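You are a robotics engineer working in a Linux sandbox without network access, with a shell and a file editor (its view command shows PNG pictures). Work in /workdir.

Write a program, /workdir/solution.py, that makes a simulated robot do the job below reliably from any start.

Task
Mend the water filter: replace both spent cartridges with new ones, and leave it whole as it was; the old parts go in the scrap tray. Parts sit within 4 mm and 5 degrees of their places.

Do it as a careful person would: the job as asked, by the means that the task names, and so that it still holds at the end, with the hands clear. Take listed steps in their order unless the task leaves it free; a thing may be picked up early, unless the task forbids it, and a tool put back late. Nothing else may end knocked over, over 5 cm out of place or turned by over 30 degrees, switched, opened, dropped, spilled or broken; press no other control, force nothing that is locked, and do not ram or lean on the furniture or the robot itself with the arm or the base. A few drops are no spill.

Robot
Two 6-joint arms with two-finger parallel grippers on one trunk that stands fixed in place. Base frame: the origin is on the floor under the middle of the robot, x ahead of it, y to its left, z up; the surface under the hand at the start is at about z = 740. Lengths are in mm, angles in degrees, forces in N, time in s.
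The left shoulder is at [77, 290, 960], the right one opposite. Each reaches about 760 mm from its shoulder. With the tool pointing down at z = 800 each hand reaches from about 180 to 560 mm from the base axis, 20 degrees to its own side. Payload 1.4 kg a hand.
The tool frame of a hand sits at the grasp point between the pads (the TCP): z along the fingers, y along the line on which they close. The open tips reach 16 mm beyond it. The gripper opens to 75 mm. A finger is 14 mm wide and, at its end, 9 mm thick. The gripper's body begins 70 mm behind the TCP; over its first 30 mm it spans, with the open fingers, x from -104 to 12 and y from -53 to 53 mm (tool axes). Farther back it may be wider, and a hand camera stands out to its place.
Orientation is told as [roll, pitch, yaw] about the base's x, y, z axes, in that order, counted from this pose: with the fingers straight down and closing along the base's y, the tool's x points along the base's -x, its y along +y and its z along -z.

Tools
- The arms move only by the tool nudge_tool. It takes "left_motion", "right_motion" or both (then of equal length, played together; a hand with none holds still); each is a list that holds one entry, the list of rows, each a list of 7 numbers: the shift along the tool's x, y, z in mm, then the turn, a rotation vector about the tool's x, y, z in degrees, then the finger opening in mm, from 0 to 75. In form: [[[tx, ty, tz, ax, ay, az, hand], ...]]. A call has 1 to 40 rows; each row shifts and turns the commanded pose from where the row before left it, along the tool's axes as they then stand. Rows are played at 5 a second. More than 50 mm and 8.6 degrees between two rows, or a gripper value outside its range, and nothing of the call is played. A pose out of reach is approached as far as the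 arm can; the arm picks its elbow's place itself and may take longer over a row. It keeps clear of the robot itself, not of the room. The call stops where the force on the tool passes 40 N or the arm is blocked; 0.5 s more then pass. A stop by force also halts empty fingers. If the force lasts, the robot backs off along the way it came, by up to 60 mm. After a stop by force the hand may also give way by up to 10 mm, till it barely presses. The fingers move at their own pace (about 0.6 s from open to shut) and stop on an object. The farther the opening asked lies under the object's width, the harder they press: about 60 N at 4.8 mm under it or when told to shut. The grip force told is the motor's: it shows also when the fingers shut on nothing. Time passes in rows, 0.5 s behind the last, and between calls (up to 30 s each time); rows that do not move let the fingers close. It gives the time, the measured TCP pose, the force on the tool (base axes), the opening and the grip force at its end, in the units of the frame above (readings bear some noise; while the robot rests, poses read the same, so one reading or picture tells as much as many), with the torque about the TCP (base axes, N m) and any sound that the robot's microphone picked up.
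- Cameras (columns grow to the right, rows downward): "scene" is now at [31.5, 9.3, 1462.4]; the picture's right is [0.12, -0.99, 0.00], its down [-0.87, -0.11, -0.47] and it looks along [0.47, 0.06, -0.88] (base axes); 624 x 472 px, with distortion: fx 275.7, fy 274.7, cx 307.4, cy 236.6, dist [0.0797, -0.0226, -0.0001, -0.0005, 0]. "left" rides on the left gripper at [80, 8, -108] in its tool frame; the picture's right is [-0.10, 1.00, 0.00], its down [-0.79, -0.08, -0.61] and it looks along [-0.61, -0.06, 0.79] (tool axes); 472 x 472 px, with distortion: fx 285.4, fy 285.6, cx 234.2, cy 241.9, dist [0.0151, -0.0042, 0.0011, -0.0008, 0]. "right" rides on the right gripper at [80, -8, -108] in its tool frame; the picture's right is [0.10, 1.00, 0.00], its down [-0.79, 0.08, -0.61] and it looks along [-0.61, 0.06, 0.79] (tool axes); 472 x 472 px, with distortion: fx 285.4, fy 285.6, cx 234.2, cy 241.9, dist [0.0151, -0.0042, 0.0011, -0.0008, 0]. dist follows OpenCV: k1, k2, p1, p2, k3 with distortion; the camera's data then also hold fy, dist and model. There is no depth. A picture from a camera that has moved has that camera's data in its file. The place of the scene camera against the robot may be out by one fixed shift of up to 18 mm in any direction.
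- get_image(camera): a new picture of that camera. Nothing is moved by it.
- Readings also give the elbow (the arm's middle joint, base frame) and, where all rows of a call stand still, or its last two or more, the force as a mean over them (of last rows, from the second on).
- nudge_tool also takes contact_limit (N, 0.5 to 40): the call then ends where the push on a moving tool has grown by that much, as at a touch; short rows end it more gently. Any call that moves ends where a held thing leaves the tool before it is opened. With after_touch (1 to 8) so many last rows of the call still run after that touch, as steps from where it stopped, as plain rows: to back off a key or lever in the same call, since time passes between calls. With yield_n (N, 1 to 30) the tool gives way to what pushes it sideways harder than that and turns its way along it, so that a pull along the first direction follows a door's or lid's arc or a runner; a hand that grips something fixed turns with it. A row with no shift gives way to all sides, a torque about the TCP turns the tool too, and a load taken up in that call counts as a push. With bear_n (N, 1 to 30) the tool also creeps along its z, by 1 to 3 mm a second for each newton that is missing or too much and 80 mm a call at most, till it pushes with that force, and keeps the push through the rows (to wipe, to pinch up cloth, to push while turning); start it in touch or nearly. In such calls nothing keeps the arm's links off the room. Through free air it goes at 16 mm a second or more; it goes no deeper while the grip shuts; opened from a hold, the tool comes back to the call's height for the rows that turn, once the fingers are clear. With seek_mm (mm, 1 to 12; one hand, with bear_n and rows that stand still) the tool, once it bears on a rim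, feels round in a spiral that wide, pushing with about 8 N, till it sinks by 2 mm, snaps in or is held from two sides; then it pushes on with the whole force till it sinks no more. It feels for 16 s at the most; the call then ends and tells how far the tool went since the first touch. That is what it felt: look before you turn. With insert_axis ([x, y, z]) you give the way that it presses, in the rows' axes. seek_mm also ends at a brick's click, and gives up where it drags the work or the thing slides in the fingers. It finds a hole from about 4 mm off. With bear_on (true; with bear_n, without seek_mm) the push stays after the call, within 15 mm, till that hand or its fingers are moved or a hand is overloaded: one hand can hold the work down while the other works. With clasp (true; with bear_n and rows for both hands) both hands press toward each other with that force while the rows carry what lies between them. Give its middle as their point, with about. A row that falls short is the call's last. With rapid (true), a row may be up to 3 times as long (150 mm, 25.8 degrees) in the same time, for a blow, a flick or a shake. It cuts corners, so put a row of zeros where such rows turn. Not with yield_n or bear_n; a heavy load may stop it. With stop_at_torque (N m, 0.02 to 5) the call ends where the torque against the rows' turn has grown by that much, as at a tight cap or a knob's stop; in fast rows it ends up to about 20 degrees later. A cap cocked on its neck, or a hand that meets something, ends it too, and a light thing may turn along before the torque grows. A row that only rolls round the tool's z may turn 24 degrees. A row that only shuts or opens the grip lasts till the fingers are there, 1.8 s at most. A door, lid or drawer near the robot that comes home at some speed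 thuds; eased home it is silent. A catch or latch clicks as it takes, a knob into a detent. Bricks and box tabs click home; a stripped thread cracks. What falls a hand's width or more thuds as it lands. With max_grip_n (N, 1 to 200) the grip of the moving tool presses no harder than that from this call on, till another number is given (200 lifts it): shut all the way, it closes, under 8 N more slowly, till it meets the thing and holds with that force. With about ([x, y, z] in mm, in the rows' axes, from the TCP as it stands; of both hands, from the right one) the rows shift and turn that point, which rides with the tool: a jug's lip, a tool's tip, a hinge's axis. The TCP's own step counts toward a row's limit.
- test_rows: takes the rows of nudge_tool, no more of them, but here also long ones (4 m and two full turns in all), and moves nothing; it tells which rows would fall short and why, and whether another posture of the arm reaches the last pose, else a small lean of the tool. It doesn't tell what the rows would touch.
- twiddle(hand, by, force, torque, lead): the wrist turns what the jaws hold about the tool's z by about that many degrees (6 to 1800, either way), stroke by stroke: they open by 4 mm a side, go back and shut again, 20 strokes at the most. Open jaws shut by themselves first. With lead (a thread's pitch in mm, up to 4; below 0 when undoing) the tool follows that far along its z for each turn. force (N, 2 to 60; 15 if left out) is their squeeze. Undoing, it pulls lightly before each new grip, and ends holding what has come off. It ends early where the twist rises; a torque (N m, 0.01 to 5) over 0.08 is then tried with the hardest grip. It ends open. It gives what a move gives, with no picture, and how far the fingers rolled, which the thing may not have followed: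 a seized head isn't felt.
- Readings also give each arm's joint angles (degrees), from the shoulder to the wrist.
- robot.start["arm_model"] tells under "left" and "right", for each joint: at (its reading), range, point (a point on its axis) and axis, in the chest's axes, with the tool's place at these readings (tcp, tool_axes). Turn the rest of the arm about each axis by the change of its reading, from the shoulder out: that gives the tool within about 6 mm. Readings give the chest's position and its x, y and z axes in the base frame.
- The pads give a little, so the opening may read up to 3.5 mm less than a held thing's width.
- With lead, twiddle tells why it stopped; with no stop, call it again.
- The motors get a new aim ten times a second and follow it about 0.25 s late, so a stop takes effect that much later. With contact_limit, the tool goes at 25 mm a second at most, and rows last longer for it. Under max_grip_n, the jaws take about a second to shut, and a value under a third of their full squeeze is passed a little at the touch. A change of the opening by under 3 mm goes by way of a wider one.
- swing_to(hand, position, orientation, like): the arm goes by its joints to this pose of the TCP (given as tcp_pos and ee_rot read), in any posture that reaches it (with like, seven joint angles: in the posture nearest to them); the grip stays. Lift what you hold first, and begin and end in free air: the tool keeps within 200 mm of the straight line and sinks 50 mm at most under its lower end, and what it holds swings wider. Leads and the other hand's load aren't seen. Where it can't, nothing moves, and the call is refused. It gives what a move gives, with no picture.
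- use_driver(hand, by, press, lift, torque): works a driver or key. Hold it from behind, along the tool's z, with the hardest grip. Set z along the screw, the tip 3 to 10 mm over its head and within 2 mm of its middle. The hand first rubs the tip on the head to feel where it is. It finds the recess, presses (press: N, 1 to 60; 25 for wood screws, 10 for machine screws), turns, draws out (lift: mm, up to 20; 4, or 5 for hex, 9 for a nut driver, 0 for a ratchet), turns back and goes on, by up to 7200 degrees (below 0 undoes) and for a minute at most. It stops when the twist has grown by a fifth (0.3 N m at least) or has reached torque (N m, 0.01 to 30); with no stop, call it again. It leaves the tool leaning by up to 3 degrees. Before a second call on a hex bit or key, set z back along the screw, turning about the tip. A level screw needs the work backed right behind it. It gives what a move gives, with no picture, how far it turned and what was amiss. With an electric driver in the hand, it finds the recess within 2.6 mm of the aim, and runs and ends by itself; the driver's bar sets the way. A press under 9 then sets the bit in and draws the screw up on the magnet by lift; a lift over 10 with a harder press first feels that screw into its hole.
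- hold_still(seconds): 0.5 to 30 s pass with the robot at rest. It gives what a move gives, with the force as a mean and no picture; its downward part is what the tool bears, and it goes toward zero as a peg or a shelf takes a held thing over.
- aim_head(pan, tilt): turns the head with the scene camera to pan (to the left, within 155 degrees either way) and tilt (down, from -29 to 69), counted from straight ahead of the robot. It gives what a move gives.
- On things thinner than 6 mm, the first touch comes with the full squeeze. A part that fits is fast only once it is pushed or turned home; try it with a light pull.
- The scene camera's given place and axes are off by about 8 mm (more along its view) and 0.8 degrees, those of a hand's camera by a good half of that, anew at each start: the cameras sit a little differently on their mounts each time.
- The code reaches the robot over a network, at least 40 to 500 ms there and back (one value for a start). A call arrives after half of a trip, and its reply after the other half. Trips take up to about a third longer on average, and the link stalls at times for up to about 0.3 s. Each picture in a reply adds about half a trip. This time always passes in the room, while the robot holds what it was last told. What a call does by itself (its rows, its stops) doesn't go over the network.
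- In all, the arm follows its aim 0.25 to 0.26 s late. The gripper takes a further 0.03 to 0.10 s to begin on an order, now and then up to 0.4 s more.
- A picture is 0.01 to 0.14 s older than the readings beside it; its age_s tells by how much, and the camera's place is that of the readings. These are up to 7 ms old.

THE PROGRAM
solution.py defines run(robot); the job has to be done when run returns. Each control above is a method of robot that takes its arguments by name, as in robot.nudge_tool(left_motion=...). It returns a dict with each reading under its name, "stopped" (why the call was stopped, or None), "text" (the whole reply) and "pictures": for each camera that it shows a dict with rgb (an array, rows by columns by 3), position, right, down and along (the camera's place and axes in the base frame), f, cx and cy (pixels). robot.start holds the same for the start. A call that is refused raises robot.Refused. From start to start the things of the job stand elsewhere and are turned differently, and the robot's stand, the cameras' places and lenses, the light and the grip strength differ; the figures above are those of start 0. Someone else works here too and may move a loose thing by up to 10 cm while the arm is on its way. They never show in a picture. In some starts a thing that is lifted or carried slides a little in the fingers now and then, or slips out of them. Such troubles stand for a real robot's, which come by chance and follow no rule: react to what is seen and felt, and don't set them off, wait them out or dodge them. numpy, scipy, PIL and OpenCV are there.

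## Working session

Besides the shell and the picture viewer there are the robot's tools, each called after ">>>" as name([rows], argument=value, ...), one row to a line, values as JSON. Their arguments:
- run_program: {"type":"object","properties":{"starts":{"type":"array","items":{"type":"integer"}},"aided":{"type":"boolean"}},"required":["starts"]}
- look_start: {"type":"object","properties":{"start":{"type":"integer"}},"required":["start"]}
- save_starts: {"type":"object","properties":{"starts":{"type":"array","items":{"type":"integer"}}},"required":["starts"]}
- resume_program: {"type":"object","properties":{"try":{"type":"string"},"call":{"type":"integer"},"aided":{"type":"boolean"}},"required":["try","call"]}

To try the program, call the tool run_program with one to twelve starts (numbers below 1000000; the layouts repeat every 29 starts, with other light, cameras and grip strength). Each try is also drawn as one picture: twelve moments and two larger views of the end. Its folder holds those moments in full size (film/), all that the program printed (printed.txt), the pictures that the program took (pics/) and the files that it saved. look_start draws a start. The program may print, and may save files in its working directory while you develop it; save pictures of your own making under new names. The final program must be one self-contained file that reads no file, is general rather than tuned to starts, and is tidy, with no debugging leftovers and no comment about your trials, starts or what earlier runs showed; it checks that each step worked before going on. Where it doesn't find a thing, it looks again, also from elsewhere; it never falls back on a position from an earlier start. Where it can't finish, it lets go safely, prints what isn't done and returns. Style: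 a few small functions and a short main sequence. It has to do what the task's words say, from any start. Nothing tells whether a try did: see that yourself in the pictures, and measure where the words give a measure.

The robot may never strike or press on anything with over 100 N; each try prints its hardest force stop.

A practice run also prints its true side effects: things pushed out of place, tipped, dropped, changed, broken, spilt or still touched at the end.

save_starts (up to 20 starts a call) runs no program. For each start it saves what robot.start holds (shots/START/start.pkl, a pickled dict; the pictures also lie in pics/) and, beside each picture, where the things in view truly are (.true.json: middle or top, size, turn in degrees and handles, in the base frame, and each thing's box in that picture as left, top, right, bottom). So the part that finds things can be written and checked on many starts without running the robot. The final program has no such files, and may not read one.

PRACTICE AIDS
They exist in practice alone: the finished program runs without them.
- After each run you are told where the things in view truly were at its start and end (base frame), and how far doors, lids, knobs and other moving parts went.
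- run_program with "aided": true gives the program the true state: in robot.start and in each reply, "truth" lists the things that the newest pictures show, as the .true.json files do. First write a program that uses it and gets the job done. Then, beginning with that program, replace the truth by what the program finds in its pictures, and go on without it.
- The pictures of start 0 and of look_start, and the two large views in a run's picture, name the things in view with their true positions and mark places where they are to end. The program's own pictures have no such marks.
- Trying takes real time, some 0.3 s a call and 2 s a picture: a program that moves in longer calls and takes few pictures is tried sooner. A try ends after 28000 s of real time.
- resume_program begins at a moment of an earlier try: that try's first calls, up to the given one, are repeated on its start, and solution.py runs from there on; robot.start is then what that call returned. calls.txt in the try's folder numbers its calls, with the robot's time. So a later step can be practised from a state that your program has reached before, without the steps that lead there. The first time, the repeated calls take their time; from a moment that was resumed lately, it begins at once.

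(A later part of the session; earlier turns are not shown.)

```bash
cd /workdir; cat src/p7.py src/p8.py
```

```text
# -------------------------------------------------------------------- arms

FRICTION = np.array([0.25, 1.0, 0.8, 0.8, 0.55, 0.55])
FINE = np.array([0.08, 0.1, 0.12, 0.2, 0.2, 0.3])
STIFFNESS = np.radians([80, 80, 80, 10, 10, 10])
REST = {side: tool_at((250, 420 * sign, 1040), 30 * sign, 10) for side, sign in SIDES.items()}


class Arm:
    """Moves a tool to true poses. Each joint's command leads its aim by what friction and load hold back."""

    def __init__(self, robot, world, side):
        self.robot, self.map, self.side = robot, world, side
        self.command, self.opening, self.heard = read_tool(robot.start, side), 75.0, ""
        self.lead = np.array([-FRICTION, FRICTION])

    def pose(self):
        return self.map.place(self.side)

    def held(self):
        return next(iter(self.map.load(self.side)), None)

    def send(self, aims):
        """Command these joint angles one after the other."""
        poses = [self.command]
        for q in aims:
            poses += between(poses[-1], chain(self.side, q)[0], 48, 8.4)
        for k in range(0, len(poses) - 1, 40):
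            part = poses[k:k + 41]
            rows = [[*to_six(inv(start) @ end).tolist(), self.opening] for start, end in zip(part, part[1:])]
            reply = self.robot.nudge_tool(**{self.side + "_motion": [rows]})
            self.map.note(reply)
            self.command, self.heard = part[-1], self.heard + reply.get("heard", "")
            if reply["stopped"] or "out of reach" in reply["text"]:
                self.command = read_tool(reply, self.side)
                raise Trouble(f"the {self.side} arm was stopped")

    def bearing_up(self, q, force):
        """The command that has the tool bear this many N upward at these joint angles."""
        return q + levers(self.side, q, (0, 0, 0))[:, 2] * force / STIFFNESS

    def follow(self, goals, fine=1.0):
        """Pass through these joint readings and come to rest at the last; gives which way each joint went."""
        q, ways, aims = self.map.joints[self.side], np.zeros(6), []
        weight = kind_of(self.held()).weight if self.held() else 0
        for goal in goals:
            going = np.abs(goal - q) > FINE * fine
            ways, q = np.where(going, np.sign(goal - q), ways), np.where(going, goal, q)
            rest = self.bearing_up(goal, weight) + self.lead.mean(0)
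            aims.append(rest + ways * np.ptp(self.lead, axis=0) / 2)
        self.send(aims + aims[-1:] * 2 + [rest])
        return ways

    def move(self, pose, step=20.0):
        """Go to a pose in a straight line."""
        self.follow([self.map.reading(self.side, point) for point in between(self.pose(), pose, step)])

    def settle(self, pose, within=1.5, point=(0, 0, 0)):
        """Correct until a point of the tool is that near to where the pose has it."""
        goal = self.map.reading(self.side, pose)
        for _ in range(7):
            miss = (apply(self.pose(), point) - apply(pose, point)) * (1, 1, 0.5)
            if max(norm(miss), norm(to_six(inv(pose) @ self.pose())[3:])) < within:
                return
            ways = self.follow([goal], within)
            short = np.clip(goal - self.map.joints[self.side], -0.6, 0.6)
            self.lead += short * np.where(ways == [[-1], [1]], 0.6, 0.3) * np.abs(ways)
            self.lead = np.clip(self.lead, FRICTION * [[-3.5], [-1.5]], FRICTION * [[1.5], [3.5]])

    def load(self):
        return [apply(self.map.pose(name), solid) for name in self.map.load(self.side) for solid in kind_of(name).bulk]

    def travel(self, pose):
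        """Go to a pose around whatever is in the way."""
        self.follow(Room(self.map, self.side).route(pose, self.map.width[self.side], self.load()))

    def rest(self):
        if norm(self.pose()[:3, 3] - REST[self.side][:3, 3]) > 40:
            self.travel(REST[self.side])

    def back_off(self):
        """Get out from between things: upward with a load, else backward."""
        room, pose = Room(self.map, self.side), self.pose()
        ways = [] if self.held() else [pose @ shift(z=-back) for back in (30, 60, 90)]
        ways = [pose] + [way for way in ways + [shift(z=up) @ pose for up in range(20, 170, 20)] if room.strain(way) < np.inf]
        way = max(ways, key=lambda way: min(room.gap(way, self.map.width[self.side], self.load()), 15))
        if way is not pose:
            self.move(way)

    def push(self, force):
        """Press down with this many N; the arm may well report that it is blocked."""
        with suppress(Trouble):
            self.send([self.bearing_up(self.map.joints[self.side], -force) + self.lead.mean(0)] * 4)

    def press(self, aim, height, forces):
        """Lower a held thing to aim(height) and press ever harder, till it clicks or plainly stands on a rim.

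        Gives how far it has stayed over aim(0).
        """
        self.heard = ""
        self.move(aim(height), 4)
        for force in forces:
            self.push(force)
            if "snap" in self.heard or force > 5 and self.pose()[2, 3] - aim(0)[2, 3] > 11:
                break
        self.push(0)
        return self.pose()[2, 3] - aim(0)[2, 3]

    def jaws(self, opening):
        self.opening = float(opening)
        self.send([angles(self.side, self.command)] * 4)


# ---------------------------------------------------------------- handling
# A grip is a tool pose counted from the thing; passing is the cost of handing it on from there.
# A goal is a pose of the thing counted from its support; it comes down onto it from the height rise.

Grip = namedtuple("Grip", "cost pose width passing")
Goal = namedtuple("Goal", "cost support pose rise")
SPINS = np.array([turn(z=angle) for angle in range(0, 360, 15)])
STANDING = shift(z=100.5)
MAKESHIFT = 8
HOOD_RISE = 126


def grips(name):
    """The ways to hold a thing, and the turns about its axis that leave it the same."""
    if name == "hood":
        tilts = [(tilt, abs(tilt - 25) / 30) for tilt in range(10, 61, 10)] + [(tilt, MAKESHIFT) for tilt in (-50, -40, 75, 90)]
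        return [Grip(cost + extra, tool_at((0, 0, 135), heading, tilt) @ shift(z=-7), width, np.inf)
                for heading, width, cost in ((90, 59, 0), (-90, 59, 0), (0, 13, 0.5), (180, 13, 0.5))
                for tilt, extra in tilts], SPINS[:1]
    high = [Grip(abs(tilt - 35) / 30, tool_at((0, 0, -14), 0, tilt) @ shift(x=2), 43, 12) for tilt in (15, 25, 35, 45, 55, 70)]
    low = [Grip(1.5, tool_at((0, 0, -50), 0, sign * tilt) @ shift(2, 0, -4), 43, 6)
           for tilt in (50, 65, 80, 95, 110, 125) for sign in (1, -1)]
    return high + low, SPINS


def foot_of(name):
    return np.array([0, 0, kind_of(name).bulk[-1][:, 2].min()])


def opening_for(width):
    return min(width + 19, 75)


def delivery(room, grip, width, goals):
    """The cost of the best goal for a thing held with this grip, and its index."""
    places = {support: room.map.place(support) for support in {goal.support for goal in goals}}
    paths = backed([places[goal.support] @ goal.pose @ grip for goal in goals], 0, 70, 0)
    paths[:, 2, 2, 3] += goals[0].rise
    return room.best([goal.cost for goal in goals], paths, opening_for(width) - 6)


class Job:
    """Finds things, picks them up and puts them down."""

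    def __init__(self, robot):
        self.robot, self.map = robot, Map(robot.start)
        self.sight = Sight(robot, self.map)
        self.arms = {side: Arm(robot, self.map, side) for side in SIDES}
        self.troubles, self.grip, self.eyes = 0, None, []

    def whim(self, *shape):
        """Costs by chance, so that a step is tried in another way after each trouble."""
        return CHANCE.random(shape) * 0.6 * self.troubles

    def room(self, side, without=None):
        return Room(self.map, side, without, [REST[OTHER[side]]])

    def face(self, side, point, aside=0, others=None):
        """Aim a hand's camera at a point, with the other arm at these poses or else at rest; gives whether it could."""
        heading = bearing(point - shoulder(side)) + aside
        views = list(itertools.product((0, 12, 25, 40, 55), (170, 220, 280, 340), (-40, -20, 0, 20, 40)))
        poses = [tool_at(point, heading + swing, tilt) @ shift(z=-back) for tilt, back, swing in views]
        costs = np.abs(np.array(views) - (40 if others else 25, 0, 0)) @ (1 / 30, 1 / 100, 1 / 20)
        costs += 2 * self.whim(len(views))
        index = Room(self.map, side, None, others or [REST[OTHER[side]]]).best(costs, backed(poses, 0, -30), 75)[1]
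        if index is not None:
            if not others:
                self.arms[OTHER[side]].rest()
            self.arms[side].travel(poses[index])
        return index is not None

    def nearest_free(self, point):
        return min(SIDES, key=lambda side: (bool(self.map.load(side)), norm(point - shoulder(side))))

    def outlooks(self, names):
        """Bring a camera to one viewpoint after the other, and name it."""
        points = [self.map.place(name)[:3, 3] for name in names if name in self.map.carrier]
        for point in points:
            if self.face(self.nearest_free(point), point):
                yield self.nearest_free(point)
        for arm in self.arms.values():
            arm.rest()
        yield "scene"
        points += [np.array([x, y, TABLE + 40]) for y in (220, 20, -200, -450) for x in (360, 560)]
        for aside, point in itertools.product((0, 35, -35), points):
            if self.face(self.nearest_free(point), point, aside):
                yield self.nearest_free(point)

    def find(self, *names):
        """Look around until the map is sure of these things."""
        def missing():
            return [name for name in names if name not in self.map.carrier or name in self.sight.doubted]

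        outlooks = self.outlooks(missing())
        for stray in itertools.count(190, 30):
            if not missing():
                return
            camera = next(outlooks, None)
            if not camera:
                raise Trouble("not found: " + ", ".join(missing()))
            self.sight.look(camera, missing(), stray)

    def watch(self, name):
        """Look with the cameras that are on the work; gives whether a thing was seen."""
        seen = {name} & {thing for camera in self.eyes for thing in self.sight.look(camera, [name])}
        self.sight.doubted -= seen
        return bool(seen)

    def home_in(self, arm, aim, stages, name):
        """Go through the poses aim(stage), looking after each one that a thing is where it was taken to be."""
        watched = "filter" if self.map.carrier.get(name) == "filter" else name
        for stage in stages:
            pose = aim(stage)
            arm.move(pose)
            arm.settle(pose, max(1.2, stage / 20))
            if not self.watch(watched) and watched and stage == stages[0]:
                self.sight.doubted.add(watched)
            miss = to_six(inv(pose) @ aim(stage))
            if watched in self.sight.doubted or norm(miss[:3]) > 10 + stage / 8 or norm(miss[3:]) > 10:
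                raise Trouble(f"{watched} is not where it was")

    def grasp(self, arm, name, grip, spin):
        """Close a hand on a thing."""
        def aim(back):
            return self.map.place(name) @ spin @ grip.pose @ shift(z=-back)

        arm.jaws(opening_for(grip.width))
        arm.travel(aim(80))
        self.eyes = [arm.side]
        self.home_in(arm, aim, (80, 35), name)
        arm.move(aim(0), 10)
        arm.settle(aim(0), 1.2)
        self.grip = grip
        arm.jaws(0)
        if abs(self.map.width[arm.side] - grip.width) > 4:
            arm.jaws(opening_for(grip.width))
            self.sight.doubted.add(name)
            raise Trouble(f"the hand did not get hold of {name}")
        self.map.take(name, arm.side, grip.pose)

    def onward(self, side, name, goals):
        """What it costs a hand to bring a thing to its goals, for each grip."""
        room = self.room(side, name)
        return np.array([grip.cost + delivery(room, grip.pose, grip.width, goals)[0] for grip in grips(name)[0]])

    def over_filter(self, name):
        return norm((self.map.place(name) - self.map.place("filter"))[:2, 3]) < 70

    def pick(self, name, goals):
        """Take a thing with the hand and grip that suit both where it is and where it is to go."""
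        self.find(name)
        rise = HOOD_RISE if name == "hood" and self.over_filter(name) else 55
        (holds, spins), options = grips(name), []
        onward = {side: self.onward(side, name, goals) for side in SIDES}
        for side in SIDES:
            room = self.room(side, name)
            for grip, direct in zip(holds, onward[side]):
                paths = backed(self.map.place(name) @ spins @ grip.pose, 0, 40, 80, 0)
                paths[:, 3, 2, 3] += rise
                cost, index = room.best(self.whim(len(spins)), paths, opening_for(grip.width))
                cost += min(direct, grip.passing + onward[OTHER[side]].min()) + self.whim()
                options.append((cost, side, grip, index))
        cost, side, grip, index = min(options, key=lambda option: option[0])
        if cost == np.inf:
            raise Trouble(f"no hand can take {name}")
        self.arms[OTHER[side]].rest()
        self.grasp(self.arms[side], name, grip, spins[index])
        self.lift(self.arms[side], rise)

    def lift(self, arm, rise):
        """Lift what a hand has just taken straight up; a cartridge in its socket needs a pull."""
        start = arm.pose()
        self.touch()
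        for height in (25, rise):
            arm.move(shift(z=height) @ start, 8)
        if arm.pose()[2, 3] - start[2, 3] < rise - 20:
            raise Trouble(f"{arm.held()} does not come up")

    def meeting(self, giver, taker, name, goals):
        """The best pose for a giving hand, with the grip and spin for the taking one."""
        (holds, spins), held = grips(name), self.map.pose(name)
        ours = [solid for pose in backed(np.eye(4), 0, 35) for solid in hand_bulk(pose, opening_for(43))]
        pairs = [(cost + crowding(gap(ours, hand_bulk(held @ spin @ grip.pose, opening_for(43)))), grip, spin)
                 for grip, cost in zip(holds, self.onward(taker, name, goals)) if cost < np.inf for spin in spins]
        pairs = [pair for pair in pairs if pair[0] < np.inf]
        poses = np.array([tool_at((x, y, z), heading * SIDES[giver], tilt) @ turn(z=roll)
                          for x, y, z, heading, tilt, roll in itertools.product(
                              (340, 420), (-80, 0, 80), (990, 1050), range(-90, 1, 30), range(10, 91, 20), range(-120, 121, 30))])
        paths = backed(poses[:, None] @ np.array([held @ spin @ grip.pose for _, grip, spin in pairs]).reshape(-1, 4, 4), 0, 40, 80)
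        room, own = self.room(giver), backed(poses, 0, 80)
        costs = np.array([pair[0] for pair in pairs]) + self.whim(*paths.shape[:2])
        ranks = room.strain(own).max(1) + (costs + self.room(taker).strain(paths).max(2)).min(1, initial=np.inf)
        best = np.inf, None
        for k in np.argsort(ranks)[:80]:
            if ranks[k] < best[0] - 0.5:
                first = room.best(0, own[k:k + 1], 75, self.arms[giver].load())[0]
                cost, index = Room(self.map, taker, name, [poses[k]]).best(costs[k] + first, paths[k], opening_for(43))
                best = (cost, (poses[k], *pairs[index][1:])) if cost < best[0] else best
        if best[0] == np.inf:
            raise Trouble(f"{name} cannot be passed to the other hand")
        return best[1]

    def hand_over(self, name, goals):
        """Pass a cartridge to the other hand, in the air over the table."""
        giver = self.arms[self.map.carrier[name]]
        taker = self.arms[OTHER[giver.side]]
        pose, grip, spin = self.meeting(giver.side, taker.side, name, goals)
        taker.rest()
        giver.travel(pose)
        self.sight.look(giver.side)
        self.grasp(taker, name, grip, spin)
        giver.jaws(opening_for(43))
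        giver.move(giver.pose() @ shift(z=-80))

    def bring(self, name, goals, stages):
        """Bring a thing down over the best of its goals, through these heights; gives the arm and its aim by height."""
        if not goals:
            raise Trouble(f"there is no place for {name}")
        if self.map.carrier.get(name) not in SIDES:
            self.pick(name, goals)
        for passes_left in (2, 1, 0):
            arm = self.arms[self.map.carrier[name]]
            self.sight.look(arm.side)
            index = delivery(self.room(arm.side), inv(self.map.pose(name)), self.grip.width, goals)[1]
            if index is not None:
                goal = goals[index]
                break
            if not passes_left or name == "hood":
                raise Trouble(f"{name} cannot be brought to its place")
            self.hand_over(name, goals)

        def aim(height):
            return shift(z=height) @ self.map.place(goal.support) @ goal.pose @ inv(self.map.pose(name))

        self.arms[OTHER[arm.side]].rest()
        arm.travel(aim(goal.rise))
        self.eyes, point = [arm.side], apply(shift(z=-20) @ aim(0) @ self.map.pose(name), foot_of(name) + (0, 0, 70))
        if goal.support and self.face(OTHER[arm.side], point, 0, [aim(goal.rise), aim(0), aim(0) @ shift(z=-70)]):
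            self.eyes.append(OTHER[arm.side])
        self.home_in(arm, aim, (goal.rise, *stages), goal.support)
        return arm, aim

    def touch(self):
        """Allow for the filter or the tray being nudged by a thing in a hand."""
        held = self.map.bulk(self.map.load("left") + self.map.load("right"))
        for name in ("filter", "tray"):
            if held and gap(self.map.bulk([name]), held) < 15:
                self.map.loosen(name, NUDGED)

    def release(self, arm):
        """Open a hand, draw it back and look at what it let go of."""
        name = arm.held()
        self.touch()
        self.map.let_go(name)
        arm.jaws(opening_for(self.grip.width) - 6)
        arm.move(arm.pose() @ shift(z=-70))
        if not self.watch(name):
            self.sight.doubted.add(name)
        self.find(name)

    def set_down(self, name, goals):
        arm, aim = self.bring(name, goals, [15])
        if abs(arm.press(aim, -3, [3])) > 7:
            self.sight.bare[norm((GRID - self.map.place(name)[:3, 3])[:, :2], axis=1) < 40] = False
            raise Trouble(f"{name} does not come to rest where it should")
        self.release(arm)

    def lose(self, name):
        """Take it that a thing which has slipped out of a hand is somewhere under it."""
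        fall = np.vstack(self.map.bulk([name]))[:, 2].min() - TABLE - HOOD_SEAT[2, 3] * self.over_filter(name)
        self.map.set(name, np.full(6, 6), shift(z=-fall) @ self.map.place(name))
        self.sight.doubted.add(name)

    def recover(self):
        """After a trouble: note what has slipped away and get the hands clear."""
        self.touch()
        for arm in self.arms.values():
            if arm.opening == 0:
                arm.jaws(0)
            if arm.held() and abs(self.map.width[arm.side] - self.grip.width) > 4:
                self.lose(arm.held())
            if not arm.held() and arm.opening == 0:
                arm.jaws(opening_for(self.grip.width))
            arm.back_off()
```

```bash
cd /workdir; cat src/p9.py; cat dev.py dev_solution.py; cat tr.sh
```

```text
# ----------------------------------------------------------------- the job

SEARCH = [(0, 0), (-3, 0), (3, 0), (0, -3), (0, 3), (-6, 0), (6, 0)]


def survey(job):
    """Find everything, and let each hand learn its errors by looking at the filter."""
    checked = {side: job.sight.check_camera(side) for side in SIDES}
    for arm in job.arms.values():
        arm.rest()
    job.sight.look("scene", ["tray", "filter", "leaflet", "holder"] + FRESH)
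    job.find("filter")
    for side, aside in itertools.product(SIDES, (-25, 25)):
        if job.face(side, apply(job.map.place("filter"), (0, 0, 60)), aside):
            checked[side] = checked[side] or job.sight.check_camera(side)
            job.sight.look(side, ["filter", "leaflet", "holder", "tray"] + FRESH)
    if not job.sight.tuned.issuperset(SIDES):
        raise Trouble("a hand's camera does not find the filter")
    job.arms["right"].rest()
    job.sight.look("right", ["tray"])
    job.find("tray", "leaflet", *FRESH)


def free_spots(job, name):
    """Goals on the bare table, well away from everything else."""
    others = job.map.bulk(set(job.map.carrier) - {name})
    radius, stance = (75, np.eye(4)) if name == "hood" else (25, STANDING)
    edge, spots = max(job.map.place(other)[1, 3] for other in ("filter", "holder") if other in job.map.carrier), []
    for point in GRID[np.all(GRID[:, :2] % 40 == 0, axis=1) & (GRID[:, 1] < edge)]:
        if job.sight.bare[norm(GRID - point, axis=1) < radius + 20].mean() > 0.95:
            room = gap([lathe((radius, 0), (radius, 140), count=12) + point], others)
            spots += [(100 / room + norm(point - job.map.place("filter")[:3, 3]) / 400, *point)] if room > 20 else []
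    return [Goal(cost + 3 * (spin[1, 0] > -0.4), None, shift(*point) @ spin @ stance, 55)
            for cost, *point in sorted(spots)[:25] for spin in SPINS[::2]]


def tray_spots(job, name):
    """Goals in the tray: a cartridge rests on its low edge and leans so that it lies down in a free lane, or it stands."""
    others = [apply(inv(job.map.place("tray")), solid) for solid in job.map.bulk(set(job.map.carrier) - {name})]

    def room(pose):
        return gap([apply(pose, solid) for solid in kind_of(name).bulk], others)

    goals = []
    for angle, back, lane in ((90, 35, 38), (-90, 35, 38), (0, 27, 50), (180, 27, 50)):
        for side, slant in itertools.product((-1, 0, 1), (50, 62, 75)):
            foot = turn(z=angle) @ shift(-back, side * lane, 4.5)
            pose, lying = (foot @ turn(y=tip) @ shift(-21.6, 0, 84) for tip in (slant, 90))
            squeeze = max(0, 2 - room(pose), -room(lying))
            cost = (75 - slant) / 40 + 2 * (side == 0) + 0.5 * (back < 30) + squeeze / 3
            goals += [Goal(cost, "tray", pose @ spin, 55) for spin in SPINS[::12] if squeeze < 9]
    spots = [shift(x, y, 4.5) @ STANDING for x in (-37, 0, 37) for y in (-52, 0, 52)]
    return goals + [Goal(5, "tray", spot @ spin, 55) for spot in spots if room(spot) > 3 for spin in SPINS[::2]]


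def offset(job, name, seat):
    """How far a part is from a seat on the filter: aside and up in mm, and in degrees."""
    miss = inv(job.map.place("filter") @ seat) @ job.map.place(name)
    spun = abs((bearing(miss[:3, 0]) + 90) % 180 - 90) if name == "hood" else 0
    return norm(miss[:2, 3]), abs(miss[2, 3]), max(lean(miss), spun)


def mount(job, name, seats):
    """Note that a part now sits on the filter, if the pictures bear that out."""
    seat = min(seats, key=lambda seat: offset(job, name, seat))
    if np.greater(offset(job, name, seat), (6, 4.5, 4)).any():
        raise Trouble(f"{name} does not sit right")
    job.map.set(name, np.zeros(6), job.map.place("filter") @ seat, "filter")


def park_hood(job):
    job.set_down("hood", free_spots(job, "hood"))
    if lean(job.map.place("hood")) > 8:
        raise Trouble("the hood does not stand upright")


def take_off_hood(job):
    job.find("hood")
    room = gap(job.map.bulk(["hood"]), job.map.bulk(set(job.map.carrier) - {"hood"}))
    if job.map.carrier["hood"] or room < 60:
        park_hood(job)


def scrap(job, name):
    def in_tray():
        x, y, z = apply(inv(job.map.place("tray")) @ job.map.place(name), (0, 0, -46))
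        return not job.map.carrier[name] and abs(x) < 55 and abs(y) < 70 and z < 65

    job.find("tray", name)
    if not in_tray():
        job.set_down(name, tray_spots(job, name))
    if not in_tray():
        raise Trouble(f"{name} is not in the tray")


def press_home(job, arm, aim):
    """Press a cartridge in; gives whether it clicked. One that sinks in with no click needs a new grip."""
    if arm.press(aim, 8, (5, 9, 13, 17, 21, 25)) < 7 and "snap" not in arm.heard:
        job.release(arm)
        raise Trouble("the cartridge did not click")
    return "snap" in arm.heard


def lower_home(job, arm, aim):
    """Lower the hood over the plinth; gives whether it went all the way down."""
    return arm.press(aim, -5, [4]) < 5


def seat(job, name, seats, goals, stages, lower):
    """Bring a part onto the filter; where it lands beside its seat, try a little aside."""
    arm, aim = job.bring(name, goals, stages)
    for along, across in SEARCH:
        aside = shift(*apply(turn(z=bearing(arm.pose()[:3, 2])), (along, across, 0)))
        arm.move(aside @ aim(stages[-1]))
        arm.settle(aside @ aim(stages[-1]), 0.8, apply(job.map.pose(name), foot_of(name)))
        if lower(job, arm, lambda height: aside @ aim(height)):
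            job.release(arm)
            return mount(job, name, seats)
        job.touch()
        arm.move(aside @ aim(stages[-1] + 8))
        job.watch("filter")
    raise Trouble(f"{name} does not go into its place")


def install(job, name):
    job.find("filter")
    empty = [socket for socket in SOCKETS if all(offset(job, part, socket)[0] > 10 for part in job.map.load("filter"))]
    goals = [Goal(rank, "filter", socket @ spin, 55) for rank, socket in enumerate(empty) for spin in SPINS]
    seat(job, name, empty, goals, [35, 22], press_home)


def put_on_hood(job):
    """Put the hood back. It is first stood on the table if it has fallen over, or after repeated troubles."""
    job.find("filter", "hood")
    if job.troubles in (2, 4) or lean(job.map.place("hood")) > 25:
        park_hood(job)
    seats = [HOOD_SEAT, HOOD_SEAT @ turn(z=180)]
    goals = [Goal(MAKESHIFT * rank, "filter", pose, HOOD_RISE) for rank, pose in enumerate(seats)]
    seat(job, "hood", seats[:1], goals, [100, 50, 20], lower_home)


def persist(job, step, *names, tries=6):
    """Do a step, and again after a trouble; gives the last trouble if it never worked."""
    for count in range(tries):
        job.troubles = count
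        try:
            if count:
                job.recover()
            return step(job, *names)
        except (Trouble, job.robot.Refused, ValueError, cv2.error) as trouble:
            reason = str(trouble)
    return reason


def let_go(job):
    """Set down whatever is still in a hand, and take the hands clear."""
    job.recover()
    for arm in job.arms.values():
        if arm.held():
            job.set_down(arm.held(), free_spots(job, arm.held()))
    for arm in job.arms.values():
        arm.rest()


def check_tray(job):
    for name in SPENT:
        scrap(job, name)


def run(robot):
    job = Job(robot)
    steps = [(survey,), (take_off_hood,), *((scrap, name) for name in SPENT), *((install, name) for name in FRESH),
             (put_on_hood,), (check_tray,)]
    while steps:
        trouble = persist(job, *steps[0])
        if trouble:
            print(f"Gave up: {trouble}. Not done:", ", ".join(" ".join([step.__name__, *names]) for step, *names in steps))
            break
        steps.pop(0)
    trouble = persist(job, let_go)
    if trouble:
        print(f"The hands are not clear: {trouble}.")
"""development wrapper: logs calls, traces steps, saves overlays"""
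from off import *
import os,traceback
def pack(r):
    r=dict(r)
    if r.get('pictures'): r['pictures']={c:{**p,'rgb':cv2.imencode('.png',p['rgb'])[1]} for c,p in r['pictures'].items()}
    return r
def unpack(r):
    r=dict(r)
    if r.get('pictures'): r['pictures']={c:{**p,'rgb':cv2.imdecode(p['rgb'],1)} for c,p in r['pictures'].items()}
    return r
class Rec:
    def __init__(s,robot): s.r=robot;s.start=robot.start;s.Refused=robot.Refused;s.log=[('start',{},pack(robot.start))];s.last=robot.start;s.truth=None
    def __getattr__(s,n):
        def f(**k):
            if len(s.log)>G.limit: raise RuntimeError('call limit')
            try: r=getattr(s.r,n)(**k)
            except s.Refused as e: say('!! REFUSED',e);s.log.append((n,k,{'refused':str(e)}));raise
            s.log.append((n,k,pack(r)))
            if n!='get_image':
                s.last=r
                if r['stopped'] or r.get('heard') or 'reach' in r['text'] or 'short' in r['text']: say('!!',r['stopped'],r.get('heard'),r['text'][:300].split('time_s')[0].replace('\n',' ') if not r.get('heard') or r['stopped'] else '')
            if 'truth' in r: s.truth=r['truth']
            return r
        return f
    def save(s): pickle.dump(s.log,open('log.pkl','wb'));pickle.dump(G.states,open('states.pkl','wb'))
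class G: states={};limit=450;rob=None;out=None;depth=0;ov=True;job=None
def say(*a):
    print('%3d %4.0f %s'%(len(G.rob.log)-1,G.rob.last['time_s'],' '*G.depth),*a,file=G.out,flush=True)
def ps(p): return '(%.0f,%.0f,%.0f t%.0f h%.0f)'%(*p[:3,3],180-lean(p),bearing(p[:3,2]))
def wrap(owner,name,before=None,after=None):
    f=getattr(owner,name)
    def g(*a,**k):
        if before: say(name,before(*a,**k))
        G.depth+=bool(before)
        try: r=f(*a,**k)
        except (Trouble,ValueError,cv2.error) as t:
            if before and not getattr(t,'said',0):
                say('TROUBLE',t if isinstance(t,Trouble) else 'CRASH '+repr(t));t.said=1
                if not isinstance(t,Trouble): traceback.print_exc()
            raise
        finally: G.depth-=bool(before)
        if after: say('='+name,after(r,*a,**k))
        return r
    g.__name__=name;setattr(owner,name,g)
def force(a): return 'F%s w%.1f'%(np.round(G.rob.last[a.side+'_wrist_force']).astype(int),a.map.width[a.side])
def miss(a,p): return '%s miss %s %s'%(a.side[0],a.pose()[:3,3]-p[:3,3],to_six(inv(p)@a.pose())[3:])+' '+force(a)
def looked(r,s,camera,wanted=(),stray=0):
    m=s.map;n=len(G.rob.log)-1
    if G.ov: cv2.imwrite('ov/%03d.jpg'%n,overlay(s,1),[1,88])
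    d=[]
    for k in m.carrier:
        if k in r and m.carrier[k]!='filter':
            P=m.place(k);e=P[:3,3]-G.before[k][:3,3] if k in G.before else None
            d.append(k[:2]+k[-1]+('NEW(%.0f,%.0f,%.0f l%.0f)'%(*P[:3,3],lean(P)) if e is None else '(%.0f,%.0f,%.0f|%.0f)'%(*e,norm(to_six(inv(P)@G.before[k])[3:5])) if norm(e)>1.5 else '')+('[in hand %s l%.0f]'%(inv(m.pose(k))[:3,3],lean(P)) if m.carrier[k] else ''))
    t=''
    if G.rob.truth:
        E=errors(m,G.rob.truth);c=E['filter'][0]*(1,1,0) if 'filter' in E else 0
        t=' ERR '+fmt({k:(e-c,a) for k,(e,a) in E.items() if k in r and (norm(e-c)>4 or abs(a)>2.5)})
    return camera+' '+' '.join(d)+(' DOUBT %s'%s.doubted if s.doubted else '')+t
def install():
    f=Sight.look
    def look(s,camera,wanted=(),stray=190):
        G.states[len(G.rob.log)]=pickle.dumps((s.map,s.doubted,camera,list(wanted)))
        G.before={k:s.map.place(k) for k in s.map.carrier};return f(s,camera,wanted,stray)
    Sight.look=look
    wrap(Sight,'look',None,looked);wrap(Sight,'check_camera',None,lambda r,s,side:'%s %s %s'%(side,r,s.map.mean[s.map.slot[side+' camera']]))
    for n in 'survey take_off_hood scrap install put_on_hood let_go'.split(): wrap(lib,n,lambda job,*a:(setattr(G,'job',job),' '.join(a))[1])
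    wrap(lib,'mount',lambda job,name,seats:'%s %s'%(name,[np.round(offset(job,name,s),1) for s in seats]))
    for n in 'pick hand_over'.split(): wrap(Job,n,lambda s,name,*a:name)
    wrap(Job,'grasp',lambda s,arm,name,grip,spin:'%s %s %s grip %s'%(arm.side,name,ps(s.map.place(name)@spin@grip.pose),ps(grip.pose)))
    wrap(Job,'release',lambda s,arm:'%s at %s lean %.0f'%(arm.held(),s.map.place(arm.held())[:3,3],lean(s.map.place(arm.held()))))
    wrap(Job,'recover',lambda s:'')
    wrap(Arm,'travel',None,lambda r,a,p:ps(p)+' '+miss(a,p));wrap(Arm,'move',None,lambda r,a,p,*k,**kk:ps(p)+' '+miss(a,p))
    wrap(Arm,'settle',None,lambda r,a,p,*k,**kk:miss(a,p));wrap(Arm,'jaws',None,lambda r,a,o:'%s %s'%(o,force(a)))
    wrap(Arm,'push',None,lambda r,a,f,*k:'%s z%.1f %s'%(f,a.pose()[2,3],force(a)))
install()
def main(robot,out=None,ov=True):
    G.rob=Rec(robot);G.out=out or open('trace.txt','w');G.ov=ov;os.makedirs('ov',exist_ok=True);t=time.process_time()
    try: lib.run(G.rob)
    except Exception: traceback.print_exc(file=G.out);traceback.print_exc(limit=-3)
    finally:
        if not out: G.rob.save();print(*[' '.join(l.split()[:1]+l.split()[3:])[:60]+';' for l in open('trace.txt') if 'TROUBLE' in l][:12])
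        print('calls',len(G.rob.log),'t',G.rob.last['time_s'],'cpu %.0f'%(time.process_time()-t))
class Replay:
    class Refused(Exception): pass
    class End(BaseException): pass
    def __init__(s,run,stop=None):
        s.L=pickle.load(open(f'/workdir/runs/{run}/log.pkl','rb'))[:stop and stop+1];s.start=unpack(s.L[0][2]);s.k=0
    def __getattr__(s,n):
        def f(**k):
            s.k+=1
            if s.k>=len(s.L): raise s.End()
            m,kk,r=s.L[s.k]
            if m!=n or set(kk)!=set(k) or n=='get_image' and kk!=k: print('DIVERGED at',s.k,n,m);raise s.End()
            if 'refused' in r: raise s.Refused(r['refused'])
            return unpack(r)
        return f
def replay(run,stop=None,quiet=True):
    os.chdir('/tmp')
    try: main(Replay(run,stop),open('/tmp/trace.txt','w') if quiet else sys.stdout,False)
    except Replay.End: pass
    os.chdir('/workdir');return G.job

def state(run,call):
    """a Sight as it was before the look at this call"""
    L=pickle.load(open(f'/workdir/runs/{run}/log.pkl','rb'));m,d,c,w=pickle.loads(pickle.load(open(f'/workdir/runs/{run}/states.pkl','rb'))[call])
    S=Sight(Fake(unpack(L[call][2])),m);S.doubted=d;S.tuned|=set(SIDES) if call>16 else set()
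    class R: log=[0]*(call+1);last={'time_s':0};truth=L[call][2].get('truth')
    G.rob=R;G.out=sys.stdout;G.ov=False
    return S,c,w
import sys;sys.path.insert(0,'/workdir')
import dev
def run(robot): dev.main(robot)
# tr.sh run from to : trace lines by call number
awk -v a=$2 -v b=$3 '$1>=a && $1<=b' runs/$1/trace.txt | sed -E 's/ +/ /g; s/\[ /[/g' | cut -c1-${4:-190}
```

View /workdir/runs/022_start66/film.png

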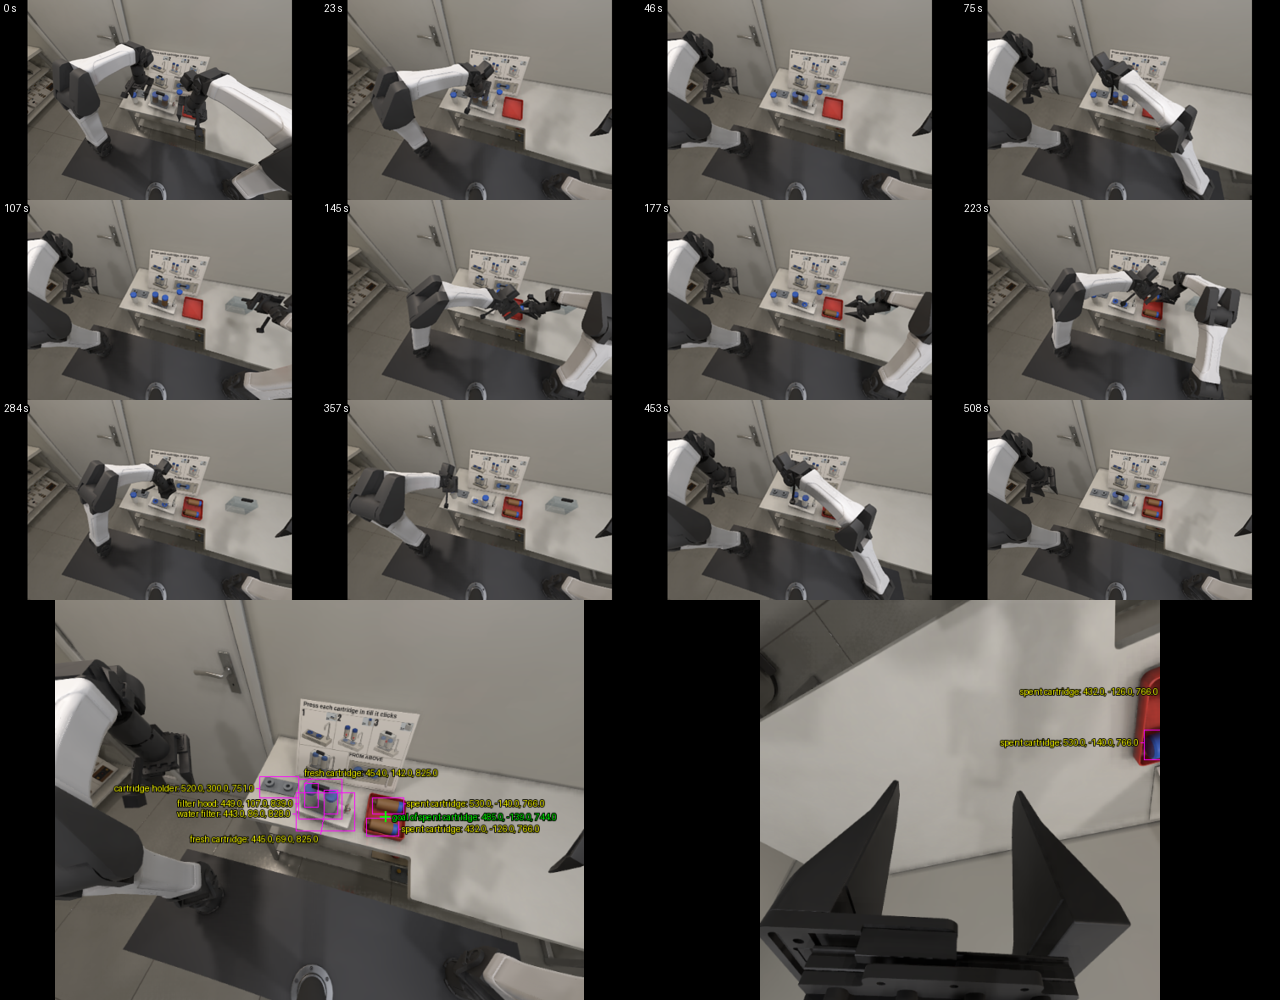

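```bash
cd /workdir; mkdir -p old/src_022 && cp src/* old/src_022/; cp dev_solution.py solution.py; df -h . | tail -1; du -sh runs
```

```text
/dev/vda        252G  3.4G   78G   5% /
1.9G	runs
```

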